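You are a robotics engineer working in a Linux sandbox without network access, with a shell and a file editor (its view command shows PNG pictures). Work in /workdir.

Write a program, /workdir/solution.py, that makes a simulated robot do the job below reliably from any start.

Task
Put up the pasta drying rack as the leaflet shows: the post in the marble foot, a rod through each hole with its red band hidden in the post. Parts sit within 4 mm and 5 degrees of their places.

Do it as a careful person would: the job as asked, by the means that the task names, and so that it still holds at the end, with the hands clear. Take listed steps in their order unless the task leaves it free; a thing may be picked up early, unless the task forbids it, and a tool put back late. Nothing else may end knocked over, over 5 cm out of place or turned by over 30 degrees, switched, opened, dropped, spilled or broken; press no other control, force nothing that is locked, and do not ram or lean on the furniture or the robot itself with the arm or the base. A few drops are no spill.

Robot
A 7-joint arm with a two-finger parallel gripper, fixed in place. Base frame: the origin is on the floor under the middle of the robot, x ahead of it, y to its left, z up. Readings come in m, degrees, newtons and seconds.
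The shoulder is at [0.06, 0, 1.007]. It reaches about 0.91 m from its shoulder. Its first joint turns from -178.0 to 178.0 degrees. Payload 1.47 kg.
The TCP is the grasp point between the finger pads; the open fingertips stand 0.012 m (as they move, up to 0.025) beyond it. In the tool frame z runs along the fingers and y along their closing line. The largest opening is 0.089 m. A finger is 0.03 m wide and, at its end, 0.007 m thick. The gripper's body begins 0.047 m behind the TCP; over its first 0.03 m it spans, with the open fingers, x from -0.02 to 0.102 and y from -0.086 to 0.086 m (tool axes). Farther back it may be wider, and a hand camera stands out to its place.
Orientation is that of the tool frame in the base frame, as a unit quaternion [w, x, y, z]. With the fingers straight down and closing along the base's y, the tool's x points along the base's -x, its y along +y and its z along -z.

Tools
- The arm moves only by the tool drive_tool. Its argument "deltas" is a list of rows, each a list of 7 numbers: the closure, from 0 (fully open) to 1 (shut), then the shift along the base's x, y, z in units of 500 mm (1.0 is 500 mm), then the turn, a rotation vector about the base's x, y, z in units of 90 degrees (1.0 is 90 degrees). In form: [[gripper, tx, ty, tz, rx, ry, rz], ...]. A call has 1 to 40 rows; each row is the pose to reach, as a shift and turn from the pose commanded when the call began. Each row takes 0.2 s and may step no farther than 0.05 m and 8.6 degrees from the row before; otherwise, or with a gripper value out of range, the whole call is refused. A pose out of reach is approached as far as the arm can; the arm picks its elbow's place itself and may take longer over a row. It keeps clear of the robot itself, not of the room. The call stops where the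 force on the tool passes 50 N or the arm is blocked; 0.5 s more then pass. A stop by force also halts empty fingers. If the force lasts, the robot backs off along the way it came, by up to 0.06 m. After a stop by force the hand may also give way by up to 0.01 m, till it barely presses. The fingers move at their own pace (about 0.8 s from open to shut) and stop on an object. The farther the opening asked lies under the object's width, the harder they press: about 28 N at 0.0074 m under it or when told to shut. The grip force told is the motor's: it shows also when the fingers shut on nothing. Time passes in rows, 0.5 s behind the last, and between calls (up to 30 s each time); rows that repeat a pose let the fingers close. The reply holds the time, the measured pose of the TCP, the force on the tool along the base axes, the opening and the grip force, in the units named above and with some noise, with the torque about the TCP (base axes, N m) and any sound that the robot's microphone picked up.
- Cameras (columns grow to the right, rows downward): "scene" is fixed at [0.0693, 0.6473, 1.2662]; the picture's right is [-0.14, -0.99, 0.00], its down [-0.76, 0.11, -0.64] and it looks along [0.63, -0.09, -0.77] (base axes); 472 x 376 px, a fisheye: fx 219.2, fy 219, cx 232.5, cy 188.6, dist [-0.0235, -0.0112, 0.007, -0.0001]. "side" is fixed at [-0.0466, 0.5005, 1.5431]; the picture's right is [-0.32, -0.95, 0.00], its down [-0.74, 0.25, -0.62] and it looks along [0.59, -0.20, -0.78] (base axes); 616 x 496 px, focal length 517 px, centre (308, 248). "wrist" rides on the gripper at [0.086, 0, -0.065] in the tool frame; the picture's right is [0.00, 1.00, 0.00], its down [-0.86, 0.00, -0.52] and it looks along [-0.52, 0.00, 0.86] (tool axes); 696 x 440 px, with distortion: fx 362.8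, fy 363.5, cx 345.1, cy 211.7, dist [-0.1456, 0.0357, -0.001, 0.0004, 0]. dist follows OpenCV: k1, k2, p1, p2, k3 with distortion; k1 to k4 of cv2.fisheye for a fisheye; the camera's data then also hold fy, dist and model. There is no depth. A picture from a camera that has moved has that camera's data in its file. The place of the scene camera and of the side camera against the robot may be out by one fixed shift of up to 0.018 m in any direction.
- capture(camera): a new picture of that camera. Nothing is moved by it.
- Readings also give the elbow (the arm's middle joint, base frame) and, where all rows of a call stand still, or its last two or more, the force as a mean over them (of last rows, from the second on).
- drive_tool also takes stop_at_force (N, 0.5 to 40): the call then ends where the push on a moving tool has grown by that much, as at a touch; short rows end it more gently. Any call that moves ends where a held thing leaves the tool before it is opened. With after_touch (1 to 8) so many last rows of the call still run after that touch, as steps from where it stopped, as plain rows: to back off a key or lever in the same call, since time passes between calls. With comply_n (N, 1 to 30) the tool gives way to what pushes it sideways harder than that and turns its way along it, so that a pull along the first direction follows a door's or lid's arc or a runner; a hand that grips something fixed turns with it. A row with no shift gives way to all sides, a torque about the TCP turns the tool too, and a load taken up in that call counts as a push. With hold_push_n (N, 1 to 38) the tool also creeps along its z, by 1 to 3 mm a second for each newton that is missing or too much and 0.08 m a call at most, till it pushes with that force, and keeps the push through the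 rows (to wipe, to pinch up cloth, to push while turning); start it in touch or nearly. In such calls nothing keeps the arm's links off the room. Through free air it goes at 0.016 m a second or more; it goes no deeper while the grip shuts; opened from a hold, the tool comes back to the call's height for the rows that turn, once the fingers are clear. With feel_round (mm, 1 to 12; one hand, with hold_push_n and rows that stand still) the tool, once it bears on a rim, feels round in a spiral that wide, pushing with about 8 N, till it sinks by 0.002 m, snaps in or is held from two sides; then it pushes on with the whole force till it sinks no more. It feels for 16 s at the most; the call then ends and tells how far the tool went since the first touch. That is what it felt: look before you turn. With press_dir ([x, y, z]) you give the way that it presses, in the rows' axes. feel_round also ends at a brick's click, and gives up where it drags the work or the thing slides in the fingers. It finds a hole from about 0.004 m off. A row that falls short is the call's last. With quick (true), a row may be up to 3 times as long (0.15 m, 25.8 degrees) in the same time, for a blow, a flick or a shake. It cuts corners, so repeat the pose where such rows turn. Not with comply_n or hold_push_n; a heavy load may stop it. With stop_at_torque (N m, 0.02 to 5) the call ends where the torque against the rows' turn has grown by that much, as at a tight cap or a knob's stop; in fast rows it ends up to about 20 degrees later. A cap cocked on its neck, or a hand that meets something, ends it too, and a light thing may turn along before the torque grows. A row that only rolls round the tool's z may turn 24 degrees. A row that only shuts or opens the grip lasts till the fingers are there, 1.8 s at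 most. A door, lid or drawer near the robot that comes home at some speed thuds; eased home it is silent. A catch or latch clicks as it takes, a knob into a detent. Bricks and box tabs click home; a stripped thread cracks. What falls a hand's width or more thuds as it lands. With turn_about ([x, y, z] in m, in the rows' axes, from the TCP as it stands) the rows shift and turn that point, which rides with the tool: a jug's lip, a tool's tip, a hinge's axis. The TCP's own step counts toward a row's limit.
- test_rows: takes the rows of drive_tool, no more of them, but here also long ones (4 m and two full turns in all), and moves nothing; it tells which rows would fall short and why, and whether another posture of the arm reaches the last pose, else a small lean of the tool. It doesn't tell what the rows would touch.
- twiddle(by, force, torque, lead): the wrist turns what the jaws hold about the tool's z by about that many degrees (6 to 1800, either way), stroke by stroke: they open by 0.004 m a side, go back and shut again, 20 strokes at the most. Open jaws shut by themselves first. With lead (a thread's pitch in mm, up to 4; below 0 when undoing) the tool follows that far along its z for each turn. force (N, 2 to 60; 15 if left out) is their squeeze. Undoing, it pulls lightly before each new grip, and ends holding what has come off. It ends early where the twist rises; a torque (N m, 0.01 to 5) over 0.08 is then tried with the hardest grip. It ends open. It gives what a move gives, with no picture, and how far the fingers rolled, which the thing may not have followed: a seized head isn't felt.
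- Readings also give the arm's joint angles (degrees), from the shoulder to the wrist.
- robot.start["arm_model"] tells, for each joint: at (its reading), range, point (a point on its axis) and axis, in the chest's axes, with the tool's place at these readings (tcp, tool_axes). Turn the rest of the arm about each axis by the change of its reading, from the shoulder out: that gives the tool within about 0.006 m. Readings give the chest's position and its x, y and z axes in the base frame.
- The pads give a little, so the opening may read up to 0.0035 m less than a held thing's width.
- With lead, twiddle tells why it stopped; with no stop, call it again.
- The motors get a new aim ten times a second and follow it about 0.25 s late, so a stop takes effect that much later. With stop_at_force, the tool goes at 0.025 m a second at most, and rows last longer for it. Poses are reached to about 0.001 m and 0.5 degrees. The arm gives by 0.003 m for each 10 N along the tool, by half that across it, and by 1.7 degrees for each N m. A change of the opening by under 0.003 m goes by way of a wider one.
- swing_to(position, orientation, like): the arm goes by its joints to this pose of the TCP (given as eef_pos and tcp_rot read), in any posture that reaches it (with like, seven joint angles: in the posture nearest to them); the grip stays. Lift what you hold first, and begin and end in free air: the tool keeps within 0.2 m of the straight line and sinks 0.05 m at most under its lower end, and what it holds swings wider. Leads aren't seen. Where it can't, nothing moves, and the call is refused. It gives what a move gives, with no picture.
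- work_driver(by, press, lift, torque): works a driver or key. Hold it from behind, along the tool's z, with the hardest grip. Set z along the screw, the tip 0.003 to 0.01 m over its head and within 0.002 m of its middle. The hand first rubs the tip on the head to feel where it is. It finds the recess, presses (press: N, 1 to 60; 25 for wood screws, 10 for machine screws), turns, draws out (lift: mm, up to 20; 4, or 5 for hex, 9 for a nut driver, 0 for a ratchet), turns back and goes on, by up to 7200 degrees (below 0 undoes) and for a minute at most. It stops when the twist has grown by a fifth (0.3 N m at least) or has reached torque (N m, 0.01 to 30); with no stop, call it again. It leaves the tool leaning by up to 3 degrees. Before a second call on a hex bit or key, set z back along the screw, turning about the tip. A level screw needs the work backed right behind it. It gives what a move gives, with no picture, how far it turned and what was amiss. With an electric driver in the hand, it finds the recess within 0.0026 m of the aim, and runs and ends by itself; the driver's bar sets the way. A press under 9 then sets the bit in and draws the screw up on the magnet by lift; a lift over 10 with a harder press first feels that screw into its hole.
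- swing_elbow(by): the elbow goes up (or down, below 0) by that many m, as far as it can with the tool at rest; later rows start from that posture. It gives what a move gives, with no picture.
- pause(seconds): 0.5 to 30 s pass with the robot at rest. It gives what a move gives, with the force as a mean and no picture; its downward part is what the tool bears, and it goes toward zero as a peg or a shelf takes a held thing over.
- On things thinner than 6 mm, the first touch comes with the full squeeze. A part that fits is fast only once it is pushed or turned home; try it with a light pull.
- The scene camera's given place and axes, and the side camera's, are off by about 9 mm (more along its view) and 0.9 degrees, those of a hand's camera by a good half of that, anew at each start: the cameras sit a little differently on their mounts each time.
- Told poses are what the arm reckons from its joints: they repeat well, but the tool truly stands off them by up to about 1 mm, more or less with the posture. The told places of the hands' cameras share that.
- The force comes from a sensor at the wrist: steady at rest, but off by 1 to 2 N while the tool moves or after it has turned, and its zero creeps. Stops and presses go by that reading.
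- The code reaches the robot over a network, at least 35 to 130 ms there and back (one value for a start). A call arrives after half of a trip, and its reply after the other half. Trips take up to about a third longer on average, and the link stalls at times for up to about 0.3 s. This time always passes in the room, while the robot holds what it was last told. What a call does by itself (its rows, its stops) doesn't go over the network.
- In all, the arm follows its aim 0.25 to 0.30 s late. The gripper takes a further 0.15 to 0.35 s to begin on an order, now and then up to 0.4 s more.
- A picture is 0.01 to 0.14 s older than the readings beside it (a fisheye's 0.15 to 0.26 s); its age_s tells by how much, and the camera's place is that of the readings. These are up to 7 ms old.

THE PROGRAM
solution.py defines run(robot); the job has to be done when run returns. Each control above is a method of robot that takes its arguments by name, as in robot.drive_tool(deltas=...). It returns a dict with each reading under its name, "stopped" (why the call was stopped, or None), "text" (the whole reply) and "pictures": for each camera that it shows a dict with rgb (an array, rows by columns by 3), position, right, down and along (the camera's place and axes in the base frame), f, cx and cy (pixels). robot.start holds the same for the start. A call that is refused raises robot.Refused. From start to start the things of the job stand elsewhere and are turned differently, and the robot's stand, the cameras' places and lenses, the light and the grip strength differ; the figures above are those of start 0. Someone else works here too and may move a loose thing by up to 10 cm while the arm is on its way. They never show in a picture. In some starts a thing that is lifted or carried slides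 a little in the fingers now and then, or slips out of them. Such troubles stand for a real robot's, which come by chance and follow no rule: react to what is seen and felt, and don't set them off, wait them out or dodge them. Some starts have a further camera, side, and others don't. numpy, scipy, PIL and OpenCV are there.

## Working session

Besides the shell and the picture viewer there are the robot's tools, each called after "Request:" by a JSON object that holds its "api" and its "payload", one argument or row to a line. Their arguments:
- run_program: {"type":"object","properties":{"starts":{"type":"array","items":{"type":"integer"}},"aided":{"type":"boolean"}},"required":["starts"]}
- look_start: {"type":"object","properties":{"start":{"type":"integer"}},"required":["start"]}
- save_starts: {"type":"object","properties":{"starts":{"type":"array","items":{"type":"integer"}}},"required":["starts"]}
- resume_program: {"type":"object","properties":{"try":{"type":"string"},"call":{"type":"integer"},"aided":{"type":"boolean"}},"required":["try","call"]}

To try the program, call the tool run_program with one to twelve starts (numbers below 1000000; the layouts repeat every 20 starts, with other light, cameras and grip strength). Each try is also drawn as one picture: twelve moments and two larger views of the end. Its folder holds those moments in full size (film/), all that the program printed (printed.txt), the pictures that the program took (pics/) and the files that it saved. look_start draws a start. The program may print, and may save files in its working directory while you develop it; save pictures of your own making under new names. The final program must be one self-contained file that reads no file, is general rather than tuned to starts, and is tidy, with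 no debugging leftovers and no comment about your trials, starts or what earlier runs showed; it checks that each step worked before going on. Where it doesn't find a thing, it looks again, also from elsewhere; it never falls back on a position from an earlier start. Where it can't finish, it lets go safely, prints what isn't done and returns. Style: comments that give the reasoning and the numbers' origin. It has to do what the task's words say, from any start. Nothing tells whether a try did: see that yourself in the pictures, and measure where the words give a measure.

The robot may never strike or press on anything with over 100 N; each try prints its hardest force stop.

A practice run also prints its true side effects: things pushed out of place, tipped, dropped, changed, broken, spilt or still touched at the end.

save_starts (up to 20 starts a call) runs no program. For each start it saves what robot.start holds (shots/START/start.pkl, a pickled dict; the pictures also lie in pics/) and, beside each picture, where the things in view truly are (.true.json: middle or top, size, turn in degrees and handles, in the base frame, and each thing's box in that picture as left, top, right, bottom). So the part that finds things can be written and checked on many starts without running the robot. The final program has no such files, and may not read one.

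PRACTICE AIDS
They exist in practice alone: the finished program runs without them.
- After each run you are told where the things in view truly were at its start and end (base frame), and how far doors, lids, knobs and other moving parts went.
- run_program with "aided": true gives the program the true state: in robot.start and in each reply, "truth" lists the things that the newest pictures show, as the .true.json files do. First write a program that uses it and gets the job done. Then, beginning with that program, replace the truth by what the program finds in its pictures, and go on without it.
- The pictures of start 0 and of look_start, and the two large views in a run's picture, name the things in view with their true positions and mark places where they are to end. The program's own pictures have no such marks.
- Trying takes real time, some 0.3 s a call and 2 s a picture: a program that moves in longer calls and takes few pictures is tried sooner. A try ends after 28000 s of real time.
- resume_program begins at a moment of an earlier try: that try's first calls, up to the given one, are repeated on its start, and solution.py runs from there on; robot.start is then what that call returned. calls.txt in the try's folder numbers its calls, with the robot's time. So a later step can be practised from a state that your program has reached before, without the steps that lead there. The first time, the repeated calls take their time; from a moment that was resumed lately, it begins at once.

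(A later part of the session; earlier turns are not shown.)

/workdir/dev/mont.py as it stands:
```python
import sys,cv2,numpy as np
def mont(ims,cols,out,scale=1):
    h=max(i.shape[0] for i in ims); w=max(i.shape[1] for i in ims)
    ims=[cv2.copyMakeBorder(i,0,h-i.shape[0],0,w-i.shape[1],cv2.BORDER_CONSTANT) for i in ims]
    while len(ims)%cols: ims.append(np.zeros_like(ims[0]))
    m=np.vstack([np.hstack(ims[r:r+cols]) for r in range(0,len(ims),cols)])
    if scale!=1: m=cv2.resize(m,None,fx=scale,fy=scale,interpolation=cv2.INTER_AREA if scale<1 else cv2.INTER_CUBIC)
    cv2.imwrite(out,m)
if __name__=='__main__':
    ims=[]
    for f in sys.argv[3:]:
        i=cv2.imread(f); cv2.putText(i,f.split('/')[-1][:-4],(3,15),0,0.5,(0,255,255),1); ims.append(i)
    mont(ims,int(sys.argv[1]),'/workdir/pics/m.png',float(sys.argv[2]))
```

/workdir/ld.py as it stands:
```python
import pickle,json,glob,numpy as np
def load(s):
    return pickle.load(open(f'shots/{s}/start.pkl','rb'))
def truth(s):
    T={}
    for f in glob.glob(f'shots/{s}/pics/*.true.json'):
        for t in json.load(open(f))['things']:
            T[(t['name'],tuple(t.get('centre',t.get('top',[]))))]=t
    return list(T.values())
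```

View /workdir/pics/m.png

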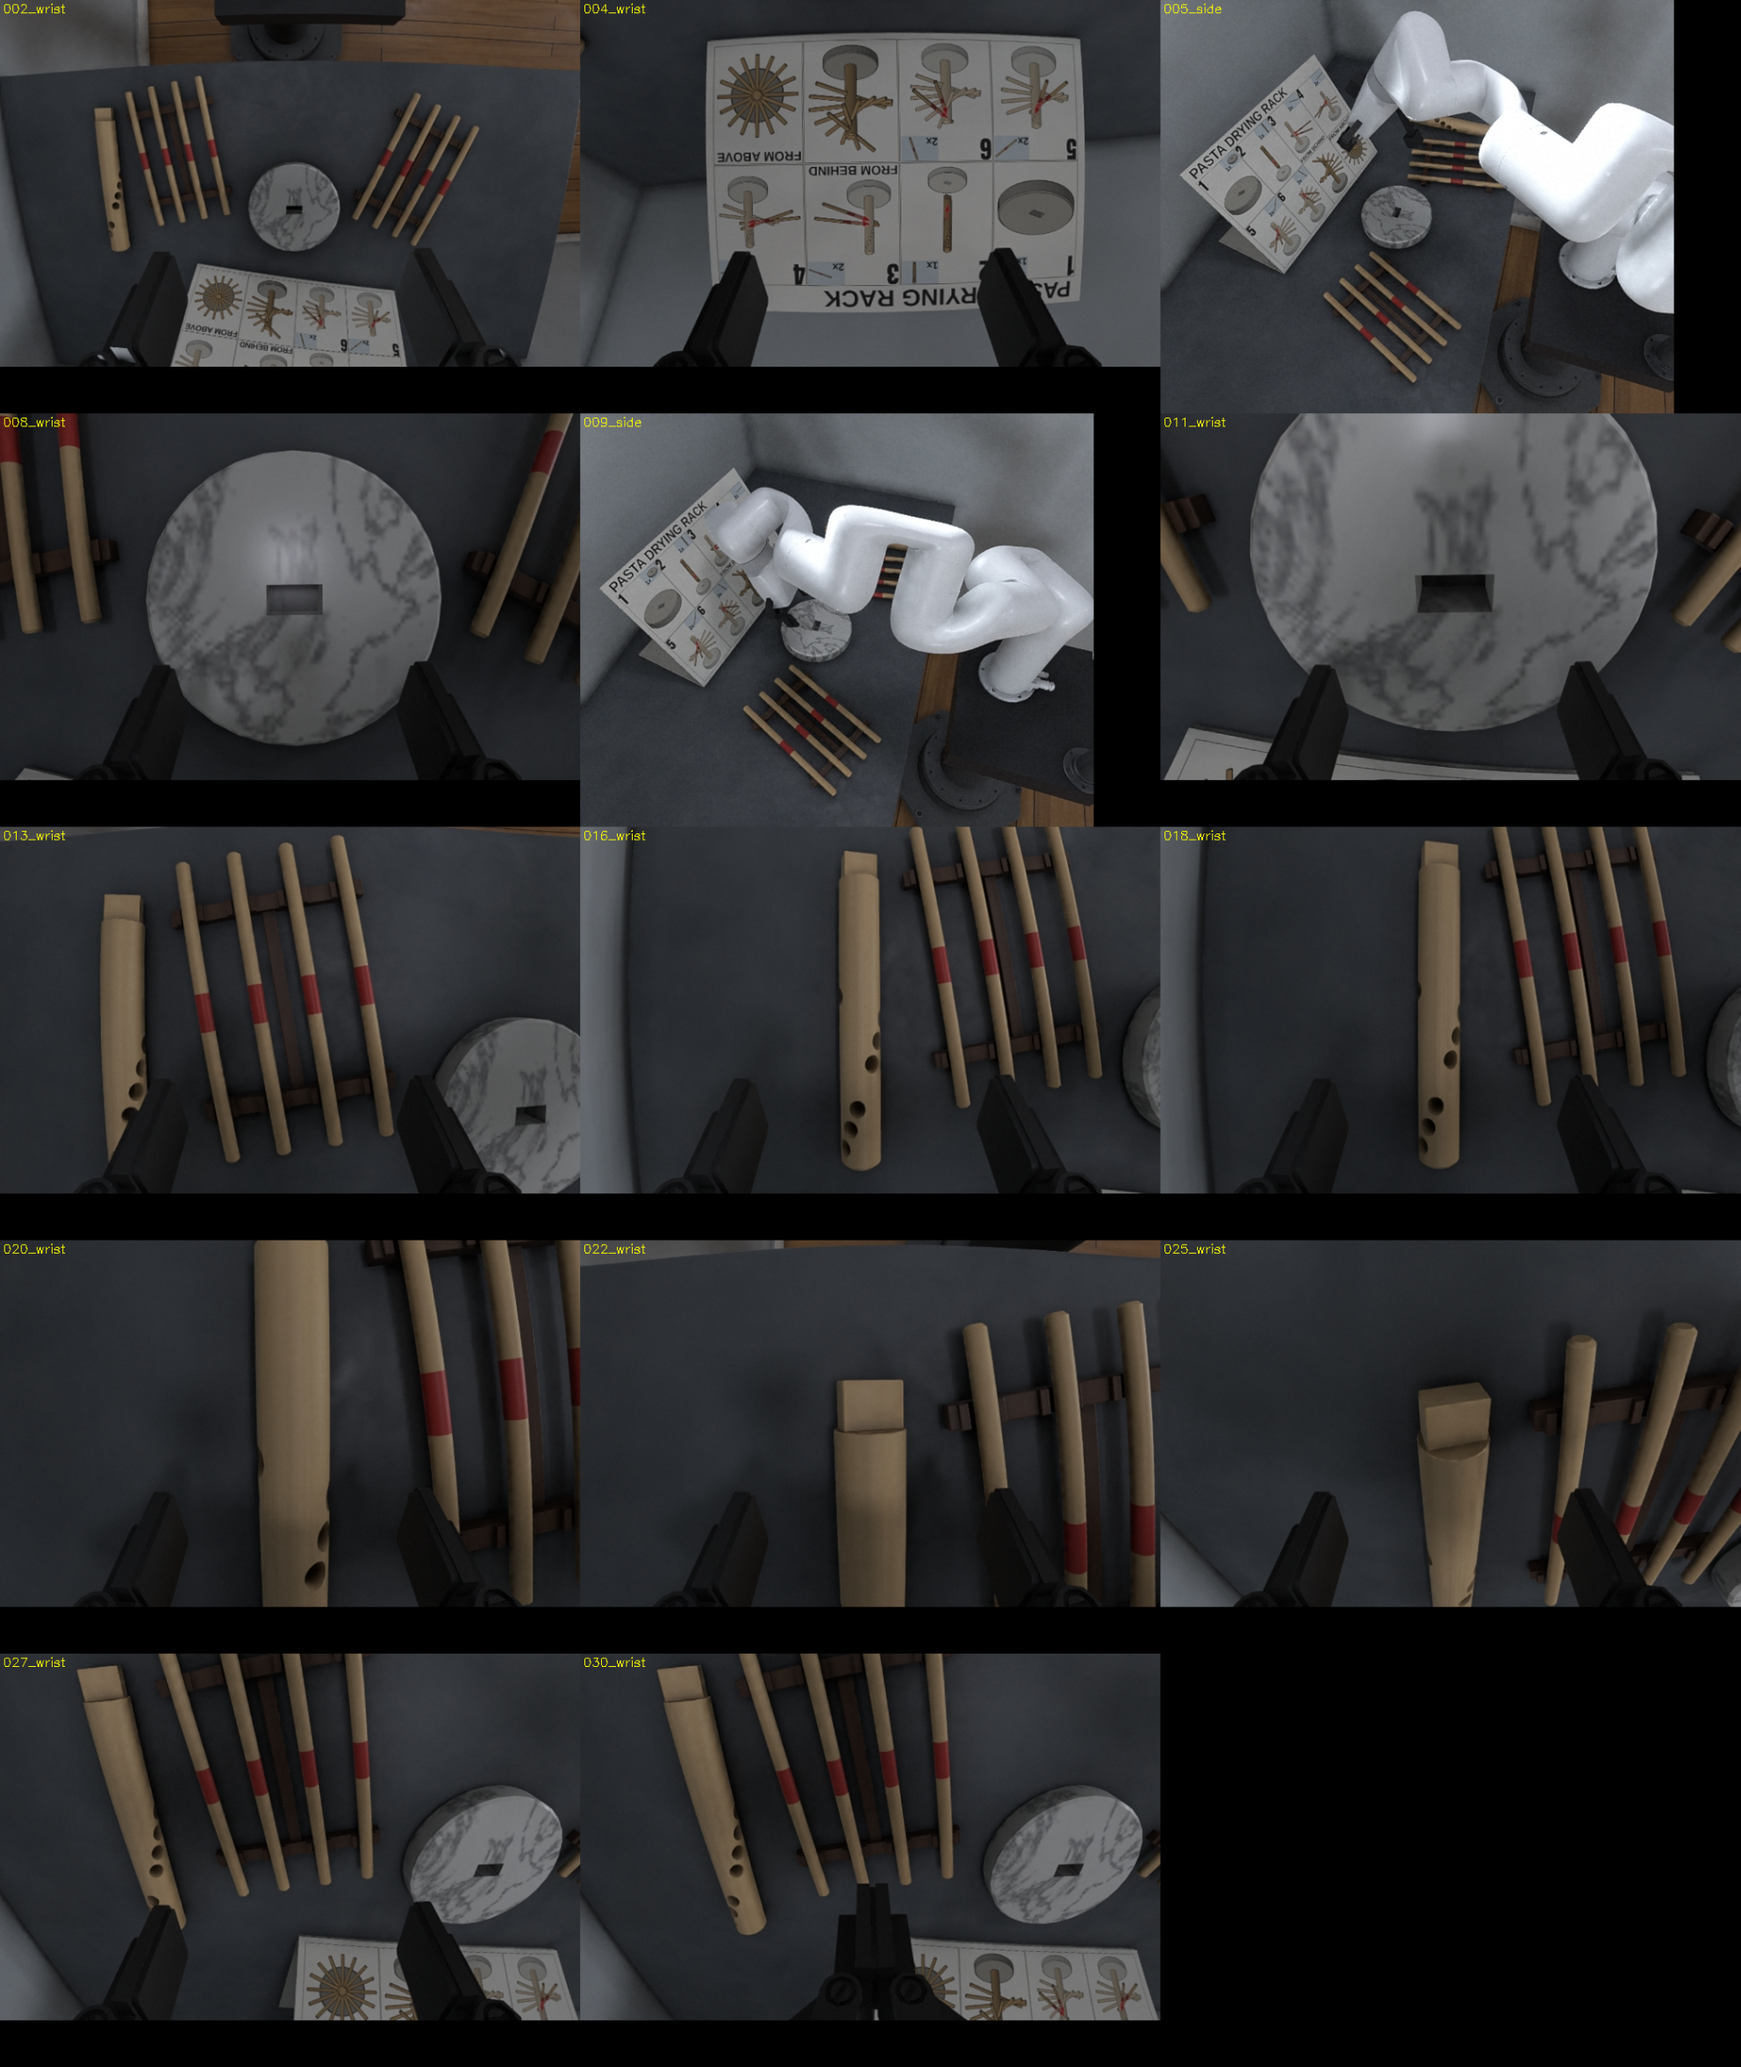

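```bash
cd /workdir
python3 -c "
import cv2,numpy as np,sys
sys.path.insert(0,'dev')
from mont import mont
def g(n): return cv2.convertScaleAbs(cv2.imread(f'runs/002_start2/pics/{n}_wrist.png'),alpha=1.8)
a=cv2.resize(g('004')[35:340,145:610][::-1,::-1],None,fx=3.2,fy=3.2,interpolation=cv2.INTER_CUBIC)
b=cv2.resize(g('025')[85:290,280:680],None,fx=3.7,fy=3.7,interpolation=cv2.INTER_CUBIC)
mont([a,b],1,'pics/m.png')
"
```

```text
(no output)
```

View /workdir/pics/m.png

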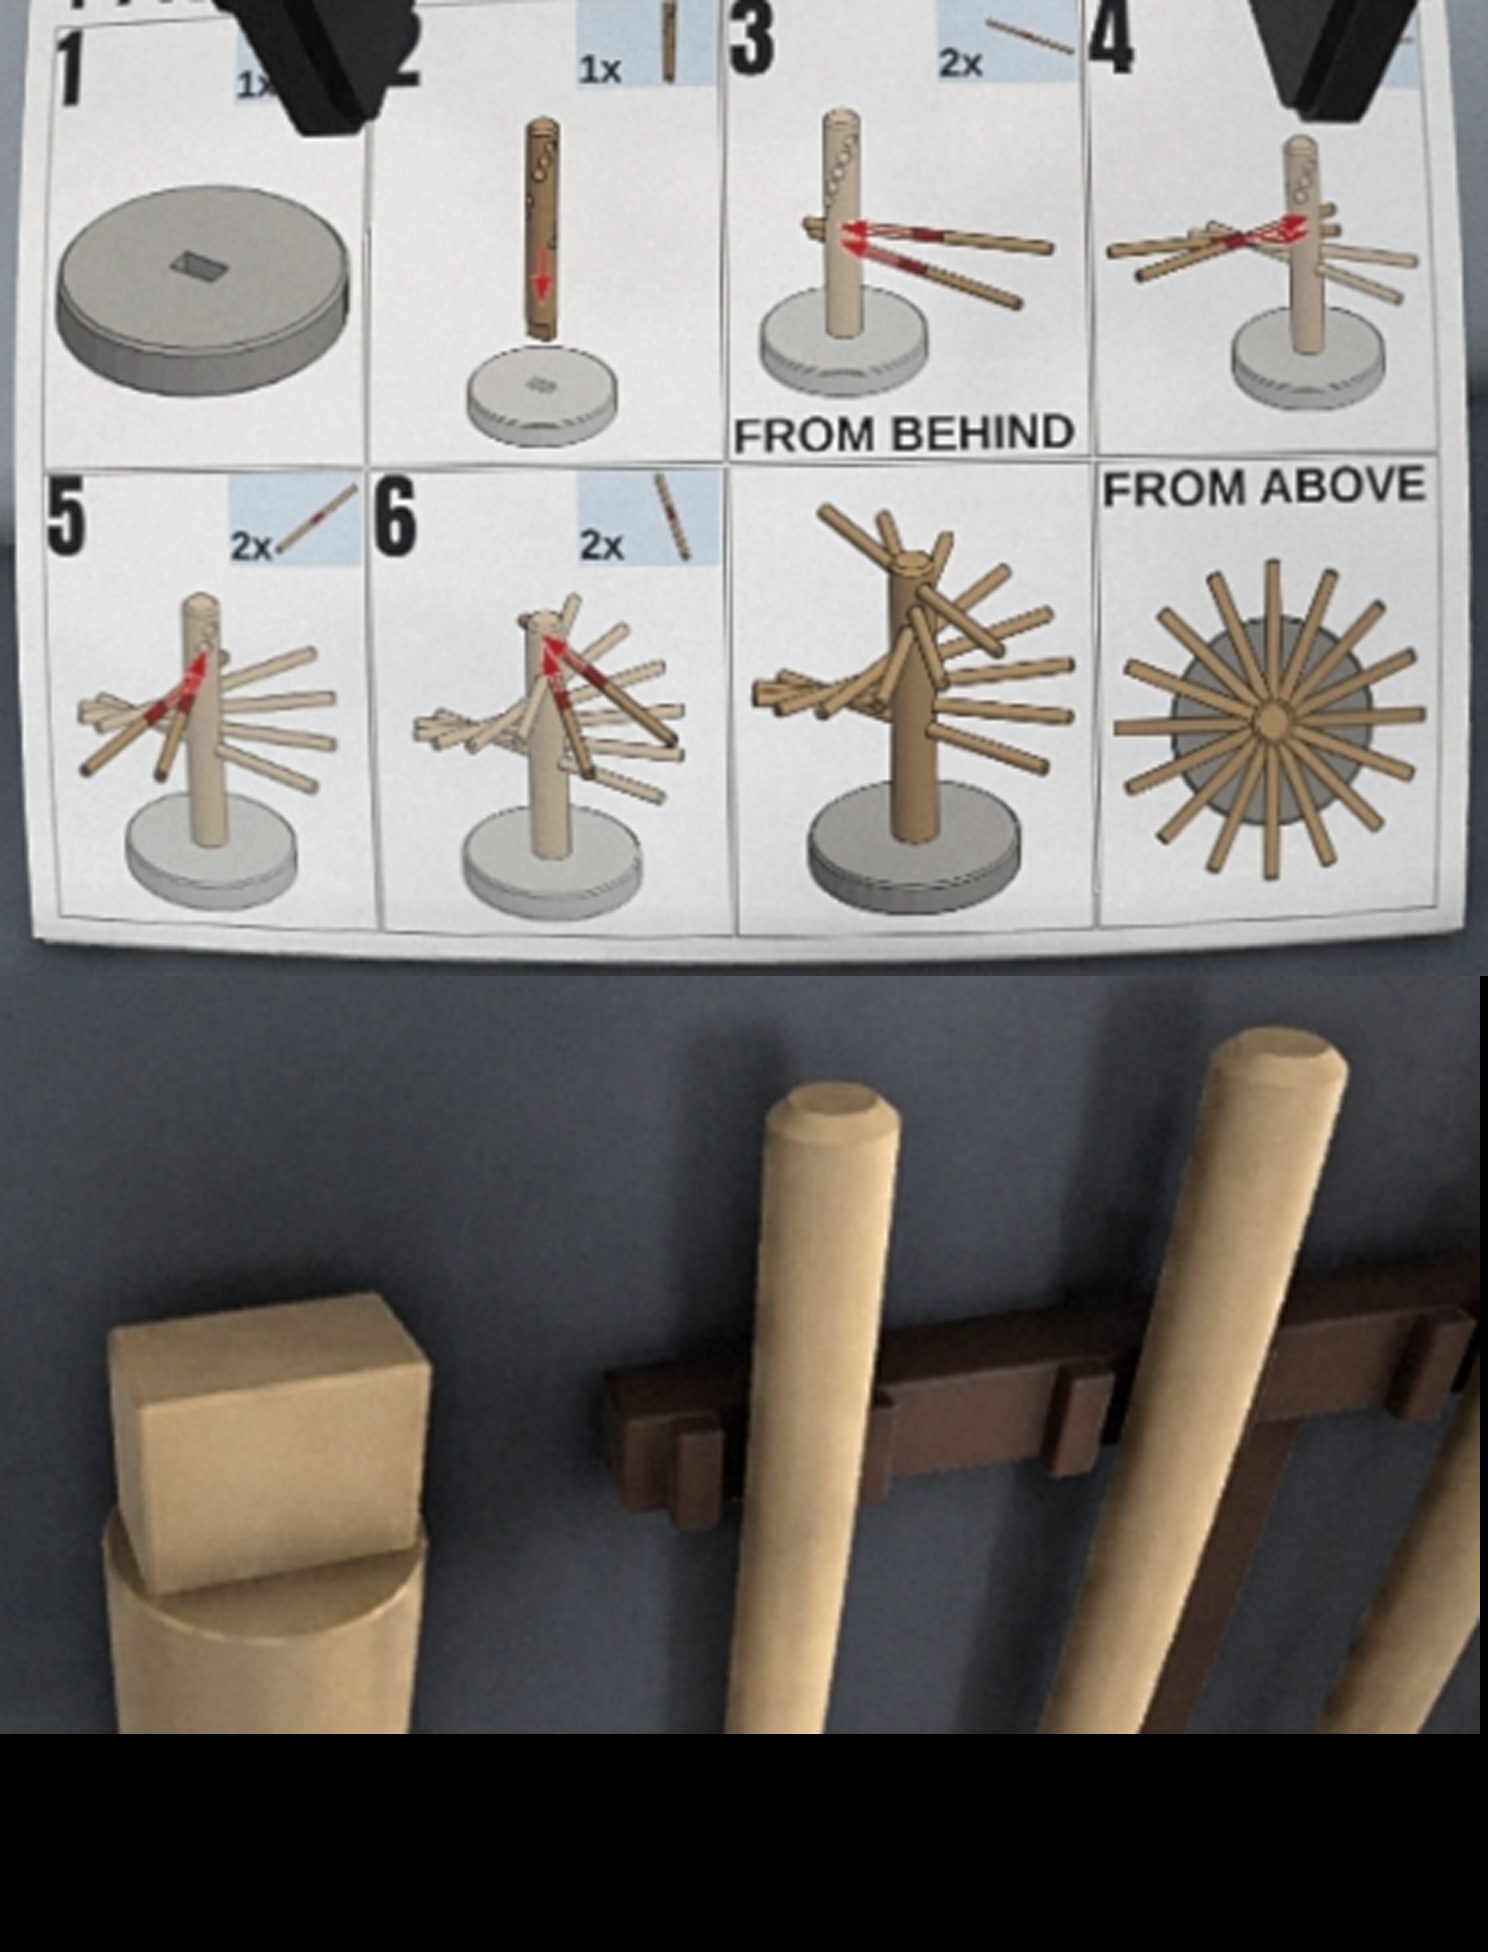

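```bash
cd /workdir; python3 -c "
import cv2,numpy as np
np.set_printoptions(linewidth=220)
i=cv2.imread('runs/002_start2/pics/022_wrist.png')[...,::-1]
print(i[300,300:318].T);print(i[300,380:398].T); print(i[150,552:598].T)
i=cv2.imread('runs/002_start2/pics/011_wrist.png')[...,::-1]
print(i[186:246:1,350,1]);print(i[215,298:320,1],i[215,385:410,1]); print(i[150,100:120].T)
i=cv2.imread('runs/002_start2/pics/020_wrist.png')[...,::-1]
print(i[150:166,520].T)
import sys; sys.path.insert(0,'dev')
from mont import mont
mont([cv2.imread(f'shots/{s}/pics/000_wrist.png') for s in range(20)],4,'pics/m.png',0.55)
"
```

```text
[[16 15 15 15 13 14 34 57 61 62 63 63 65 67 69 70 71 73]
 [18 16 16 15 12 13 31 51 53 53 54 54 55 56 58 60 61 61]
 [20 18 17 16 14 13 28 43 43 41 42 41 43 43 44 44 45 45]]
[[114 115 113 113 112 112 110 106 105 103  83  43  17  16  17  17  18  19]
 [ 98  99  97  97  96  96  94  89  88  87  71  36  15  15  18  17  19  20]
 [ 76  77  77  76  76  76  73  69  68  69  57  29  13  16  19  19  21  22]]
[[ 16  14  13  13  13  13  13  14  16  18  20  28  34  37  41  45  51  57  63  70  75  79  80  83  86  89  93  98 100 103 106 108 109 109 112 114 118 121 128 136 143 127  69  36  34  36]
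 [ 16  15  13  13  13  13  14  15  17  19  20  26  30  31  34  37  41  48  53  58  63  65  67  69  72  75  78  83  85  87  90  92  94  93  94  97 101 105 113 122 131 117  63  35  35  38]
 [ 18  16  15  14  15  14  14  16  19  21  21  24  24  23  24  26  30  36  40  44  47  49  50  53  55  56  59  64  66  67  70  72  75  74  75  76  81  85  93 104 115 105  57  34  37  41]]
[81 81 80 81 83 83 83 59 22 11 13 11  9 13 12 11 10  8  8  9 10 15 18 18 18 18 19 21 23 26 28 29 29 29 31 33 32 33 34 33 35 36 38 40 42 43 42 47 50 53 53 51 63 89 89 87 89 88 88 88]
[94 95 94 94 95 95 94 94 79 61 62 63 62 62 38 24 22 23 23 23 23 24] [19 19 18 19 18 17 24 46 52 54 52 54 54 59 78 94 93 93 95 95 95 95 94 93 94]
[[ 37  36  37  37  36  37  35  52  86  87  86  96  98  98  96  93  92  92  90  90]
 [ 39  39  39  38  38  38  36  53  87  88  87  98  99  99  97  96  93  93  91  91]
 [ 42  42  42  42  42  42  40  56  88  89  88  99 102 101 100  97  95  96  94  94]]
[[107 106 104 105 104 105 108 110  84  83  85  86  87  87  86  86]
 [ 90  88  87  89  88  89  88  83  43  33  32  30  31  31  31  30]
 [ 71  70  68  69  68  70  70  68  35  31  32  31  31  32  31  30]]
```

View /workdir/pics/m.png

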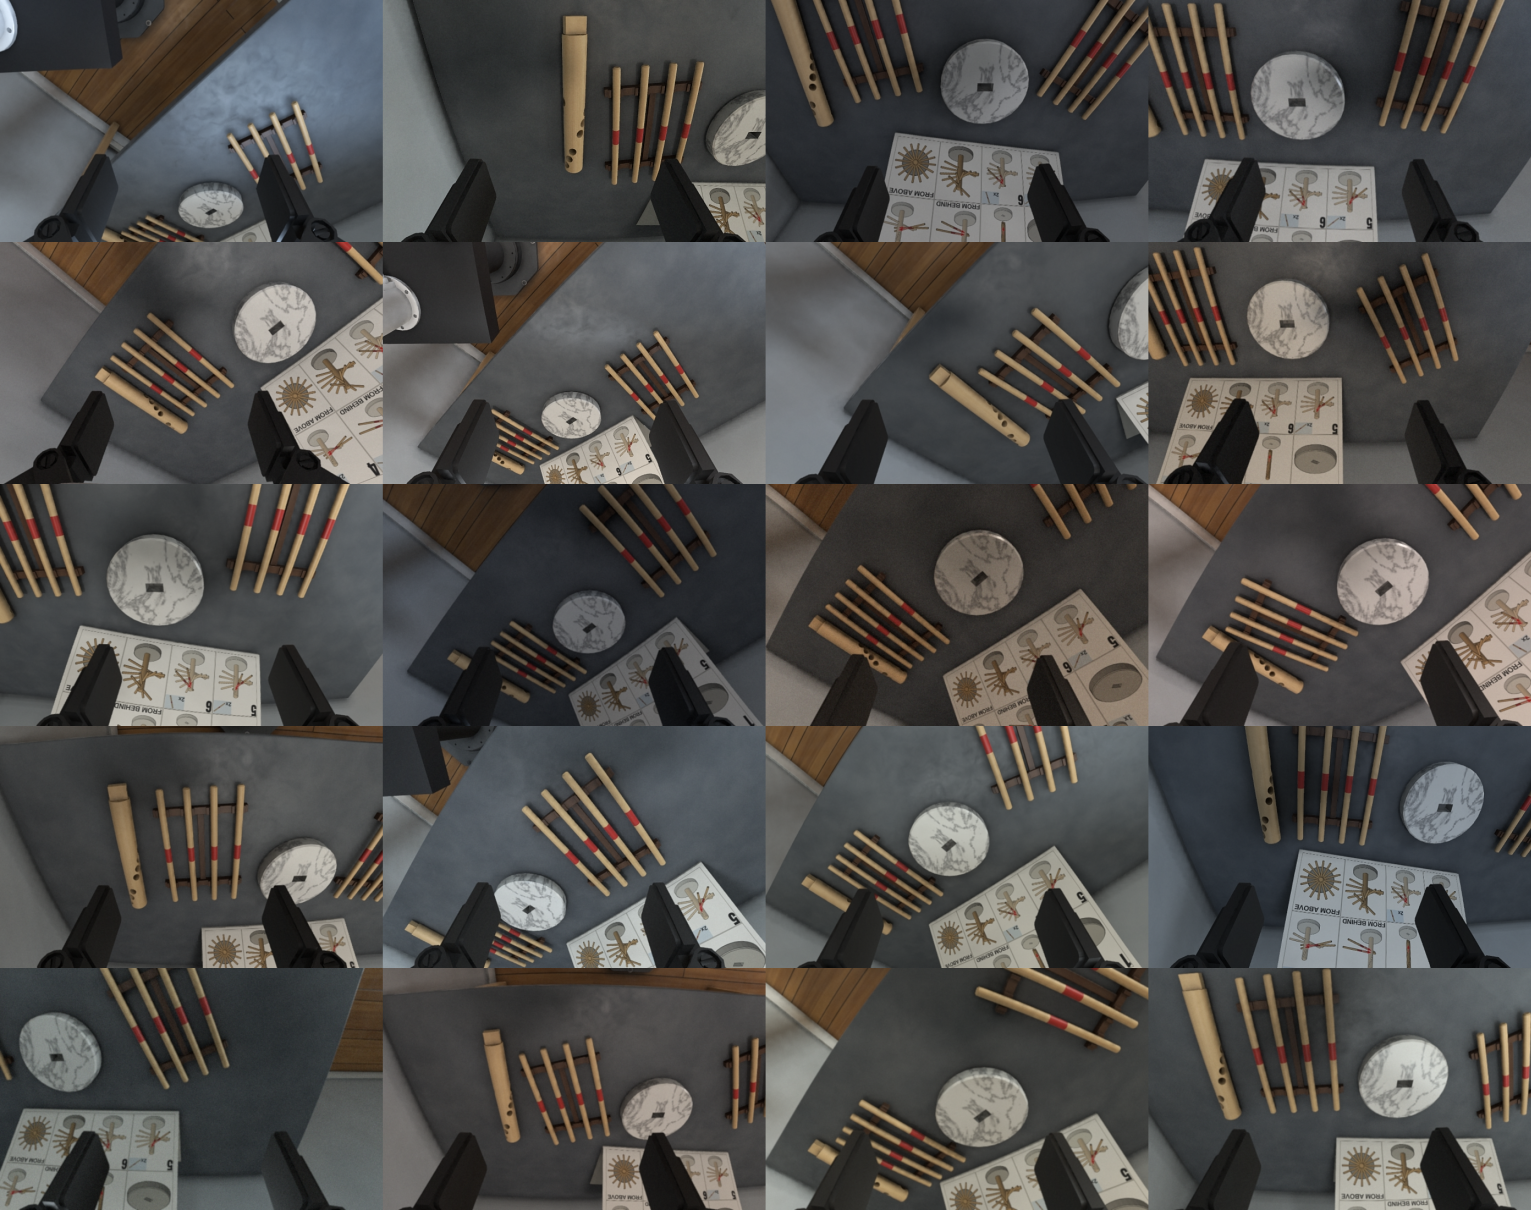

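```bash
cd /workdir; cat > dev/p1_geom.py <<'E'
import cv2
import numpy as np
from scipy import ndimage
from scipy.spatial.transform import Rotation

# ---------------------------------------------------------------- the kit
# Measures of the furniture and the parts, in m and degrees.
TABLE_Z = 0.740
FOOT_R, FOOT_TOP = 0.085, TABLE_Z + 0.032
MOUTH = (0.0087, 0.0157)        # half sides of the socket's bevelled mouth
TENON = (0.007, 0.014, 0.022)   # half sides and length
POST_R, POST_LEN = 0.018, 0.260  # the round part, from the tenon's shoulder up
HOLE_R = 0.0065
HOLE_Z = (0.095, 0.112, 0.129, 0.146, 0.190, 0.207, 0.224, 0.241)
HOLE_TURN = tuple(90 + 22.5 * k for k in range(8))
ROD_R, ROD_HALF, ROD_BEVEL, BAND_HALF = 0.006, 0.130, 0.002, 0.015
REST_Z = TABLE_Z + 0.018        # axis of a rod on its rest

X, Y, Z = np.eye(3)


# ---------------------------------------------------------------- geometry
def unit(v):
    return v / np.maximum(np.linalg.norm(v, axis=-1, keepdims=True), 1e-12)


def turn(degrees):
    """Rotation matrix of a rotation vector in degrees."""
    return Rotation.from_rotvec(degrees, degrees=True).as_matrix()


def turn_between(a, b):
    """Rotation vector (degrees, outer axes) that takes the axes a to b."""
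    return Rotation.from_matrix(b @ a.T).as_rotvec(degrees=True)


def level(azimuth):
    return turn(Z * azimuth)[:, 0]


def azimuth_of(v):
    return float(np.degrees(np.arctan2(v[1], v[0])))


def wrap(degrees, period=360):
    return (degrees + period / 2) % period - period / 2


class Pose:
    """A frame: origin p and axes R (as columns). a * b chains, a(x) maps points."""

    def __init__(self, p=(0, 0, 0), R=np.eye(3)):
        self.p, self.R = np.array(p, float), np.array(R, float)

    def __mul__(self, other):
        return Pose(self(other.p), self.R @ other.R)

    def __call__(self, points):
        return np.asarray(points) @ self.R.T + self.p

    def inv(self):
        return Pose(-self.p @ self.R, self.R.T)

    def shifted(self, by):
        return Pose(self.p + by, self.R)

    def nudged(self, step):
        """Moved in its own axes by three shifts (m) and three turns (rad)."""
        return self * Pose(step[:3], turn(np.degrees(step[3:])))

    def offset(self, other):
        """The step by which nudged() reaches the other pose."""
        d = self.inv() * other
        return np.r_[d.p, Rotation.from_matrix(d.R).as_rotvec()]


def lying(point, azimuth):
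    """Frame of a lying rod or post: z along it, x up."""
    along = level(azimuth)
    return Pose(point, np.column_stack([Z, np.cross(along, Z), along]))


def hand_axes(heading, tilt):
    """Fingers down, then leaning by tilt toward the heading; the camera is behind."""
    return turn(Z * heading) @ turn(Y * (180 - tilt))


E
cat > dev/p2_edges.py <<'E'
# ---------------------------------------------------------------- pictures
# An edge is sought in the channel that falls across it, going outward.
RED, GREEN, WOOD = range(3)


class View:
    """A picture of the hand's camera. mount is where the camera truly sits against
    its told place."""

    def __init__(self, picture, gap):
        axes = np.column_stack([picture[k] for k in ("right", "down", "along")])
        self.told = Pose(picture["position"], Rotation.from_matrix(axes).as_matrix())
        self.focal = np.array([picture["f"], picture.get("fy", picture["f"])])
        self.centre = np.array([picture["cx"], picture["cy"]])
        self.dist = np.r_[picture.get("dist", []), np.zeros(5)][:5]
        self.gap = gap
        rgb = cv2.GaussianBlur(np.float32(picture["rgb"]), (0, 0), 0.7)
        # Table, walls and marble are grey and fill most of any picture, so the
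        # median colour is the camera's cast. The added 4 quiets the grain in the dark.
        log = np.log(rgb + 4)
        tint = log - log[..., 1:2]
        log = log - np.median(tint[::4, ::4], axis=(0, 1))
        self.rgb = rgb
        self.channels = np.dstack([log[..., 0], log[..., 1],
                                   2 * (log[..., 0] - log[..., 2])])

    def pixels(self, q):
        """Pixels of points in the camera's frame; far outside for those not ahead."""
        k1, k2, p1, p2, k3 = self.dist
        x, y = np.moveaxis(q[..., :2] / np.maximum(q[..., 2:], 1e-3), -1, 0)
        r2 = np.minimum(x * x + y * y, 3.0)
        k = 1 + r2 * (k1 + r2 * (k2 + r2 * k3))
        bent = np.stack([x * k + 2 * p1 * x * y + p2 * (r2 + 2 * x * x),
                         y * k + 2 * p2 * x * y + p1 * (r2 + 2 * y * y)], -1)
        return np.where(r2[..., None] < 3.0, bent * self.focal + self.centre, -1e4)

    def project(self, points, mount):
        return self.pixels((self.told * mount).inv()(points))

    def clear(self, mount):
        """Mask of the pixels that the fingers don't cover."""
        mask = np.ones(self.rgb.shape[:2], np.uint8)
        for side in (-1, 1):
            for block in finger_blocks(self.gap):
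                corners = self.pixels((CAMERA * mount).inv()(block * [1, side, 1]))
                cv2.fillConvexPoly(mask, cv2.convexHull(np.int32(corners)), 0)
        return mask


def sample(image, pixels):
    """Values of an image at a 2-D array of pixels; 0 outside it."""
    return cv2.remap(np.float32(image), np.float32(pixels), None, cv2.INTER_LINEAR)


# The camera's told place on the gripper.
CAMERA = Pose([0.086, 0, -0.065], turn(Y * -31.2) @ turn(Z * 90))


def tip_depth(gap):
    """How far the fingertips stand beyond the TCP: an arc from 0.025 shut to 0.012."""
    return 0.025 - 0.013 * (gap / 0.089) ** 2


def finger_blocks(gap):
    """Corners (tool frame) of two blocks round one finger and its knuckle."""
    y, z = gap / 2, tip_depth(gap)
    finger = [(y, z), (y + 0.008, z), (y, z - 0.05), (y + 0.016, z - 0.015),
              (y + 0.016, z - 0.05)]
    knuckle = [(y + 0.002, z - 0.034), (y + 0.02, z - 0.034), (y + 0.002, z - 0.06),
               (y + 0.03, z - 0.06)]
    return [np.array([(x, *c) for c in block for x in (-0.016, 0.016)])
            for block in (finger, knuckle)]


# ---------------------------------------------------------------- outlines
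# An outline is a table of the edge points that show from an eye, in the part's own
# frame. Columns: the point, the edge's direction, the outward direction, the channel.
def edge_rows(points, along, outward, channel):
    rows = np.empty((len(points), 10))
    rows[:, :3], rows[:, 3:6], rows[:, 6:9], rows[:, 9] = points, along, outward, channel
    return rows


def spokes(degrees):
    a = np.radians(degrees)
    return np.column_stack([np.cos(a), np.sin(a), 0 * a])


def flanks(eye, radius, heights, channel):
    """The two lines along which the eye grazes a cylinder round z."""
    half = np.degrees(np.arccos(min(1, radius / np.hypot(*eye[:2]))))
    return np.vstack([edge_rows(radius * n + np.outer(heights, Z), Z, n, channel)
                      for n in spokes(azimuth_of(eye) + np.array([-half, half]))])


def ring(eye, radius, height, outward, channel, spread=50, count=7):
    """The part of a circle round z that faces the eye."""
    n = spokes(azimuth_of(eye) + np.linspace(-spread, spread, count))
    return edge_rows(radius * n + height * Z, np.cross(Z, n), outward * Z, channel)


def end_ring(eye, radius, height, outward, channel):
    """Outline of a cylinder's end: its far rim if the end face shows, else the near."""
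    shows = (eye[2] - height) * outward > 0
    return ring(-eye if shows else eye, radius, height, outward, channel)


def band_outline(eye):
    return np.vstack([ring(eye, ROD_R, s * BAND_HALF, -s, GREEN) for s in (-1, 1)])


def rod_outline(eye, channel=RED):
    bare = np.linspace(BAND_HALF + 0.005, ROD_HALF - 0.006, 10)
    return np.vstack([flanks(eye, ROD_R, np.r_[-bare, bare], channel), band_outline(eye)])


def rim_outline(eye):
    """The far rim of the foot's top, which stands against the table."""
    n = spokes(np.arange(0, 360, 6))
    n = n[n @ eye < FOOT_R - 0.005]
    return edge_rows(FOOT_R * n, np.cross(Z, n), n, GREEN)


def socket_outline(eye):
    rows = []
    for out, along, a, b in ((X, Y, *MOUTH), (Y, X, *MOUTH[::-1])):
        line = np.outer(np.linspace(-0.8, 0.8, int(b / 0.001)) * b, along)
        rows += [edge_rows(s * a * out + line, along, -s * out, GREEN) for s in (-1, 1)]
    return np.vstack(rows)


def foot_outline(eye):
    return np.vstack([rim_outline(eye), socket_outline(eye)])


def hole_outline(eye, k):
    """Rim of hole k on the side that faces the eye, where it isn't seen too flat."""
    axis = level(HOLE_TURN[k])
    axis = axis * np.sign(axis @ eye)
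    side = np.cross(Z, axis)
    c, s, _ = spokes(np.arange(0, 360, 20)).T
    spoke = np.outer(c, side) + np.outer(s, Z)
    points = (HOLE_R * spoke + HOLE_Z[k] * Z
              + np.outer(np.sqrt(POST_R ** 2 - (HOLE_R * c) ** 2), axis))
    normal = unit(points * [1, 1, 0])
    along = unit(np.cross(normal, spoke))
    rows = edge_rows(points, along, np.cross(normal, along), RED)
    return rows[np.sum(normal * unit(eye - points), 1) > 0.5]


def post_outline(eye, channel=RED):
    heights = np.linspace(0.006, POST_LEN - 0.006, 40)
    rows = flanks(eye, POST_R, heights, channel)
    for z, angle in zip(HOLE_Z, HOLE_TURN):     # a hole notches the flank
        aside = np.abs(rows[:, :3] @ level(angle + 90))
        rows = rows[np.hypot(aside, rows[:, 2] - z) > HOLE_R + 0.003]
    return np.vstack([rows, end_ring(eye, POST_R, POST_LEN, 1, channel),
                      *(hole_outline(eye, k) for k in range(8))])


# ---------------------------------------------------------------- fitting
class Part:
    """A part with its outline, its believed pose, and how far that may be off
    (slack: three shifts in mm and three turns in degrees, in its own axes)."""

    def __init__(self, outline, pose, slack):
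        self.outline, self.pose, self.prior = outline, pose, pose
        self.slack = np.r_[np.array(slack[:3]) / 1000, np.radians(slack[3:])]
        self.seen = self.agree = 0

    @property
    def share(self):
        """Of the outline in view, the share that has an edge where the pose puts it."""
        return self.agree / max(self.seen, 1)


def match_edges(view, clear, mount, part, reach):
    """Seek each outline point's edge within reach pixels. Gives the number of points
    in view, the distances to the edges found, and those distances' derivatives by the
    part's pose and by the mount."""
    to_camera = (view.told * mount).inv() * part.pose
    rows = part.outline(to_camera.inv().p)
    q = to_camera(rows[:, :3])
    at = view.pixels(q)
    slope = np.stack([view.pixels(q + 1e-5 * e) - at for e in np.eye(3)], -1) / 1e-5
    along, outward = (np.einsum("nij,nj->ni", slope, rows[:, c:c + 3] @ to_camera.R.T)
                      for c in (3, 6))
    normal = unit(along)[:, ::-1] * [1, -1]
    normal *= np.sign(np.sum(normal * outward, 1))[:, None]
    steps = np.arange(-reach - 2.5, reach + 2.6, 0.5)
    line = at[:, None] + steps[:, None] * normal[:, None]
    if not len(rows):
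        return 0, np.zeros(0), np.zeros((0, 6)), np.zeros((0, 6))
    free = ndimage.minimum_filter1d(sample(clear, line), 7, axis=1) > 0.99
    index = np.arange(len(rows))
    profile = sample(view.channels, line)[index, :, np.int32(rows[:, 9])]
    fall = -np.gradient(profile, 0.5, axis=1) * free
    # The nearer of two like edges wins. The channel picks the edge; the change of
    # plain colour, which is linear in how much of a pixel is covered, places it.
    score = fall * np.exp(-0.5 * (steps / reach) ** 2) * (np.abs(steps) <= reach)
    peak = np.clip(score.argmax(1), 4, len(steps) - 5)
    change = np.linalg.norm(np.gradient(sample(view.rgb, line), axis=1), axis=2)
    window = peak[:, None] + np.arange(-4, 5)
    weight = change[index[:, None], window]
    weight = np.maximum(weight - 0.5 * weight.max(1, keepdims=True), 0) + 1e-9
    distance = np.sum(weight * steps[window], 1) / weight.sum(1)
    in_view = free[:, len(steps) // 2]
    found = in_view & (fall[index, peak] > 0.04)    # a fall of 4 % a pixel: over the grain
    by_q = np.einsum("ni,nij->nj", normal, slope)
    by_point = by_q @ to_camera.R
    by_part = np.hstack([by_point, np.cross(rows[:, :3], by_point)])
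    by_mount = -np.hstack([by_q, np.cross(q, by_q)])
    return in_view.sum(), distance[found], by_part[found], by_mount[found]


def fit(views, parts, mount, reach=8, mount_slack=None):
    """Move the parts (and the mount, given its slack) till their outlines lie on the
    pictures' edges: Gauss-Newton with a shrinking search. Returns the mount."""
    camera = Part(None, mount, mount_slack or [1e-3] * 6)
    unknowns = [*parts, camera]
    clear = [view.clear(mount) for view in views]
    for span in np.r_[reach, np.geomspace(reach, 2, 6), 2, 2]:
        span = round(2 * span) / 2
        stiffness = np.concatenate([u.slack ** -2.0 for u in unknowns])
        normal = np.diag(stiffness)
        pull = stiffness * np.concatenate([u.pose.offset(u.prior) for u in unknowns])
        for n, part in enumerate(parts):
            part.seen = part.agree = 0
            columns = np.r_[6 * n:6 * n + 6, -6:0]
            for view, mask in zip(views, clear):
                seen, miss, *slopes = match_edges(view, mask, camera.pose, part, span)
                slopes = np.hstack(slopes)
                weighted = slopes.T / (1 + (miss / (0.35 * span)) ** 2) ** 2
                normal[np.ix_(columns, columns)] += weighted @ slopes
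                pull[columns] += weighted @ miss
                part.seen += seen
                part.agree += np.sum(np.abs(miss) < 1.2)
        for u, step in zip(unknowns, np.linalg.solve(normal, pull).reshape(-1, 6)):
            u.pose = u.pose.nudged(step)
    return camera.pose


E
cat > dev/lib.py <<'E'
import glob,pickle,sys
sys.path.insert(0,'/workdir/dev'); sys.path.insert(0,'/workdir')
from mont import mont
for f in sorted(glob.glob('/workdir/dev/p[0-9]_*.py')): exec(compile(open(f).read(),f,'exec'))
np.set_printoptions(precision=4,suppress=True,linewidth=200)
def draw(view,parts,mount,s=2,gain=None,mask=True):
    gain=gain or 200/np.percentile(view.rgb,99.5)
    im=cv2.resize(np.uint8(np.clip(view.rgb[...,::-1]*gain,0,255)),None,fx=s,fy=s,interpolation=cv2.INTER_CUBIC)
    if mask:
        c,_=cv2.findContours(cv2.resize(1-view.clear(mount),None,fx=s,fy=s,interpolation=0),cv2.RETR_LIST,cv2.CHAIN_APPROX_SIMPLE); cv2.drawContours(im,c,-1,(255,100,0),1)
    for p in parts:
        tc=(view.told*mount).inv()*p.pose
        for u in view.pixels(tc(p.outline(tc.inv().p)[:,:3])):
            if abs(u).max()<3000: cv2.circle(im,tuple(int(round(x)) for x in (u+0.5)*s-0.5),1,(0,255,0),-1)
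    return im
def show(pose,ref=None):
    o=(ref or Pose()).offset(pose); return np.round(np.r_[o[:3]*1000,np.degrees(o[3:])],2)
E
cat > dev/t1.py <<'E'
from lib import *
from ld import truth
L=pickle.load(open('runs/002_start2/log.pkl','rb'))
V=[(n,View(r['pictures']['wrist'],l['finger_gap'])) for n,l,r in L if 'wrist' in r['pictures']]
for n,l,r in L[:1]+L[5:8]:
    q=l['tcp_rot']; T=Pose(l['eef_pos'],Rotation.from_quat([*q[1:],q[0]]).as_matrix())
    print(show(T.inv()*View(r['pictures']['wrist'],0).told,CAMERA))
rods=[Part(rod_outline,lying(t['centre'],t['yaw']+90),[0.1,5,5,3,0.02,0.01]) for t in truth(2) if t['name']=='drying rod']
foot=Part(foot_outline,Pose([0.515,0.01,FOOT_TOP]),[5,5,2,0.01,0.01,5])
views=[v for n,v in V if n!='leaf']
m=fit(views,rods+[foot],Pose(),14,[5,5,5,.6,.6,.6])
print(show(m))
for p in rods+[foot]: print(show(p.pose,p.prior),p.seen,round(p.share,2))
post=Part(lambda e:flanks(e,POST_R,np.linspace(0.01,0.25,30),RED),lying([0.462-0.141+0.022,-0.345,0.758],0),[0.1,5,.01,3,.02,0.01])
fit(views,[post],m); print(show(post.pose,post.prior),post.share)
pickle.dump((m,post.pose,foot.pose),open('/tmp/m.pkl','wb'))
D=dict(V)
mont([draw(D[n],rods+[foot,post],m,1) for n in ('over','foot2','post4','shut')],2,'pics/m.png',1.3)
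E
python3 dev/t1.py
```

```text
[ 0.06 -0.53 -1.03 -0.04  0.11  0.01]
[ 0.27 -0.37 -0.93  0.04  0.11 -0.03]
[ 0.44 -1.09 -0.92 -0.1   0.07 -0.02]
[ 0.32 -0.7  -0.6   0.02  0.15 -0.06]
[-2.7  -4.35 -7.16 -0.01 -0.07  0.57]
[-0.    0.89 -2.08 -0.16  0.   -0.  ] 44 1.0
[ 0.    0.98 -1.96 -0.21  0.   -0.  ] 42 0.98
[ 0.01 -0.65 -1.33  0.62  0.    0.  ] 56 0.93
[ 0.   -1.15 -1.6   0.4  -0.    0.  ] 92 0.76
[-0.03 -0.17  0.64  0.36 -0.    0.  ] 249 0.8
[-0.04  0.31  1.13  0.45 -0.    0.  ] 295 0.77
[0.05 0.81 0.54 0.49 0.   0.  ] 235 0.87
[ 0.03  0.29  0.89  0.48 -0.    0.  ] 213 0.85
[ 1.37  1.04 -1.51 -0.    0.    0.24] 265 0.53
[ 0.03  0.69  0.    0.06  0.   -0.  ] 0.917960088691796
```

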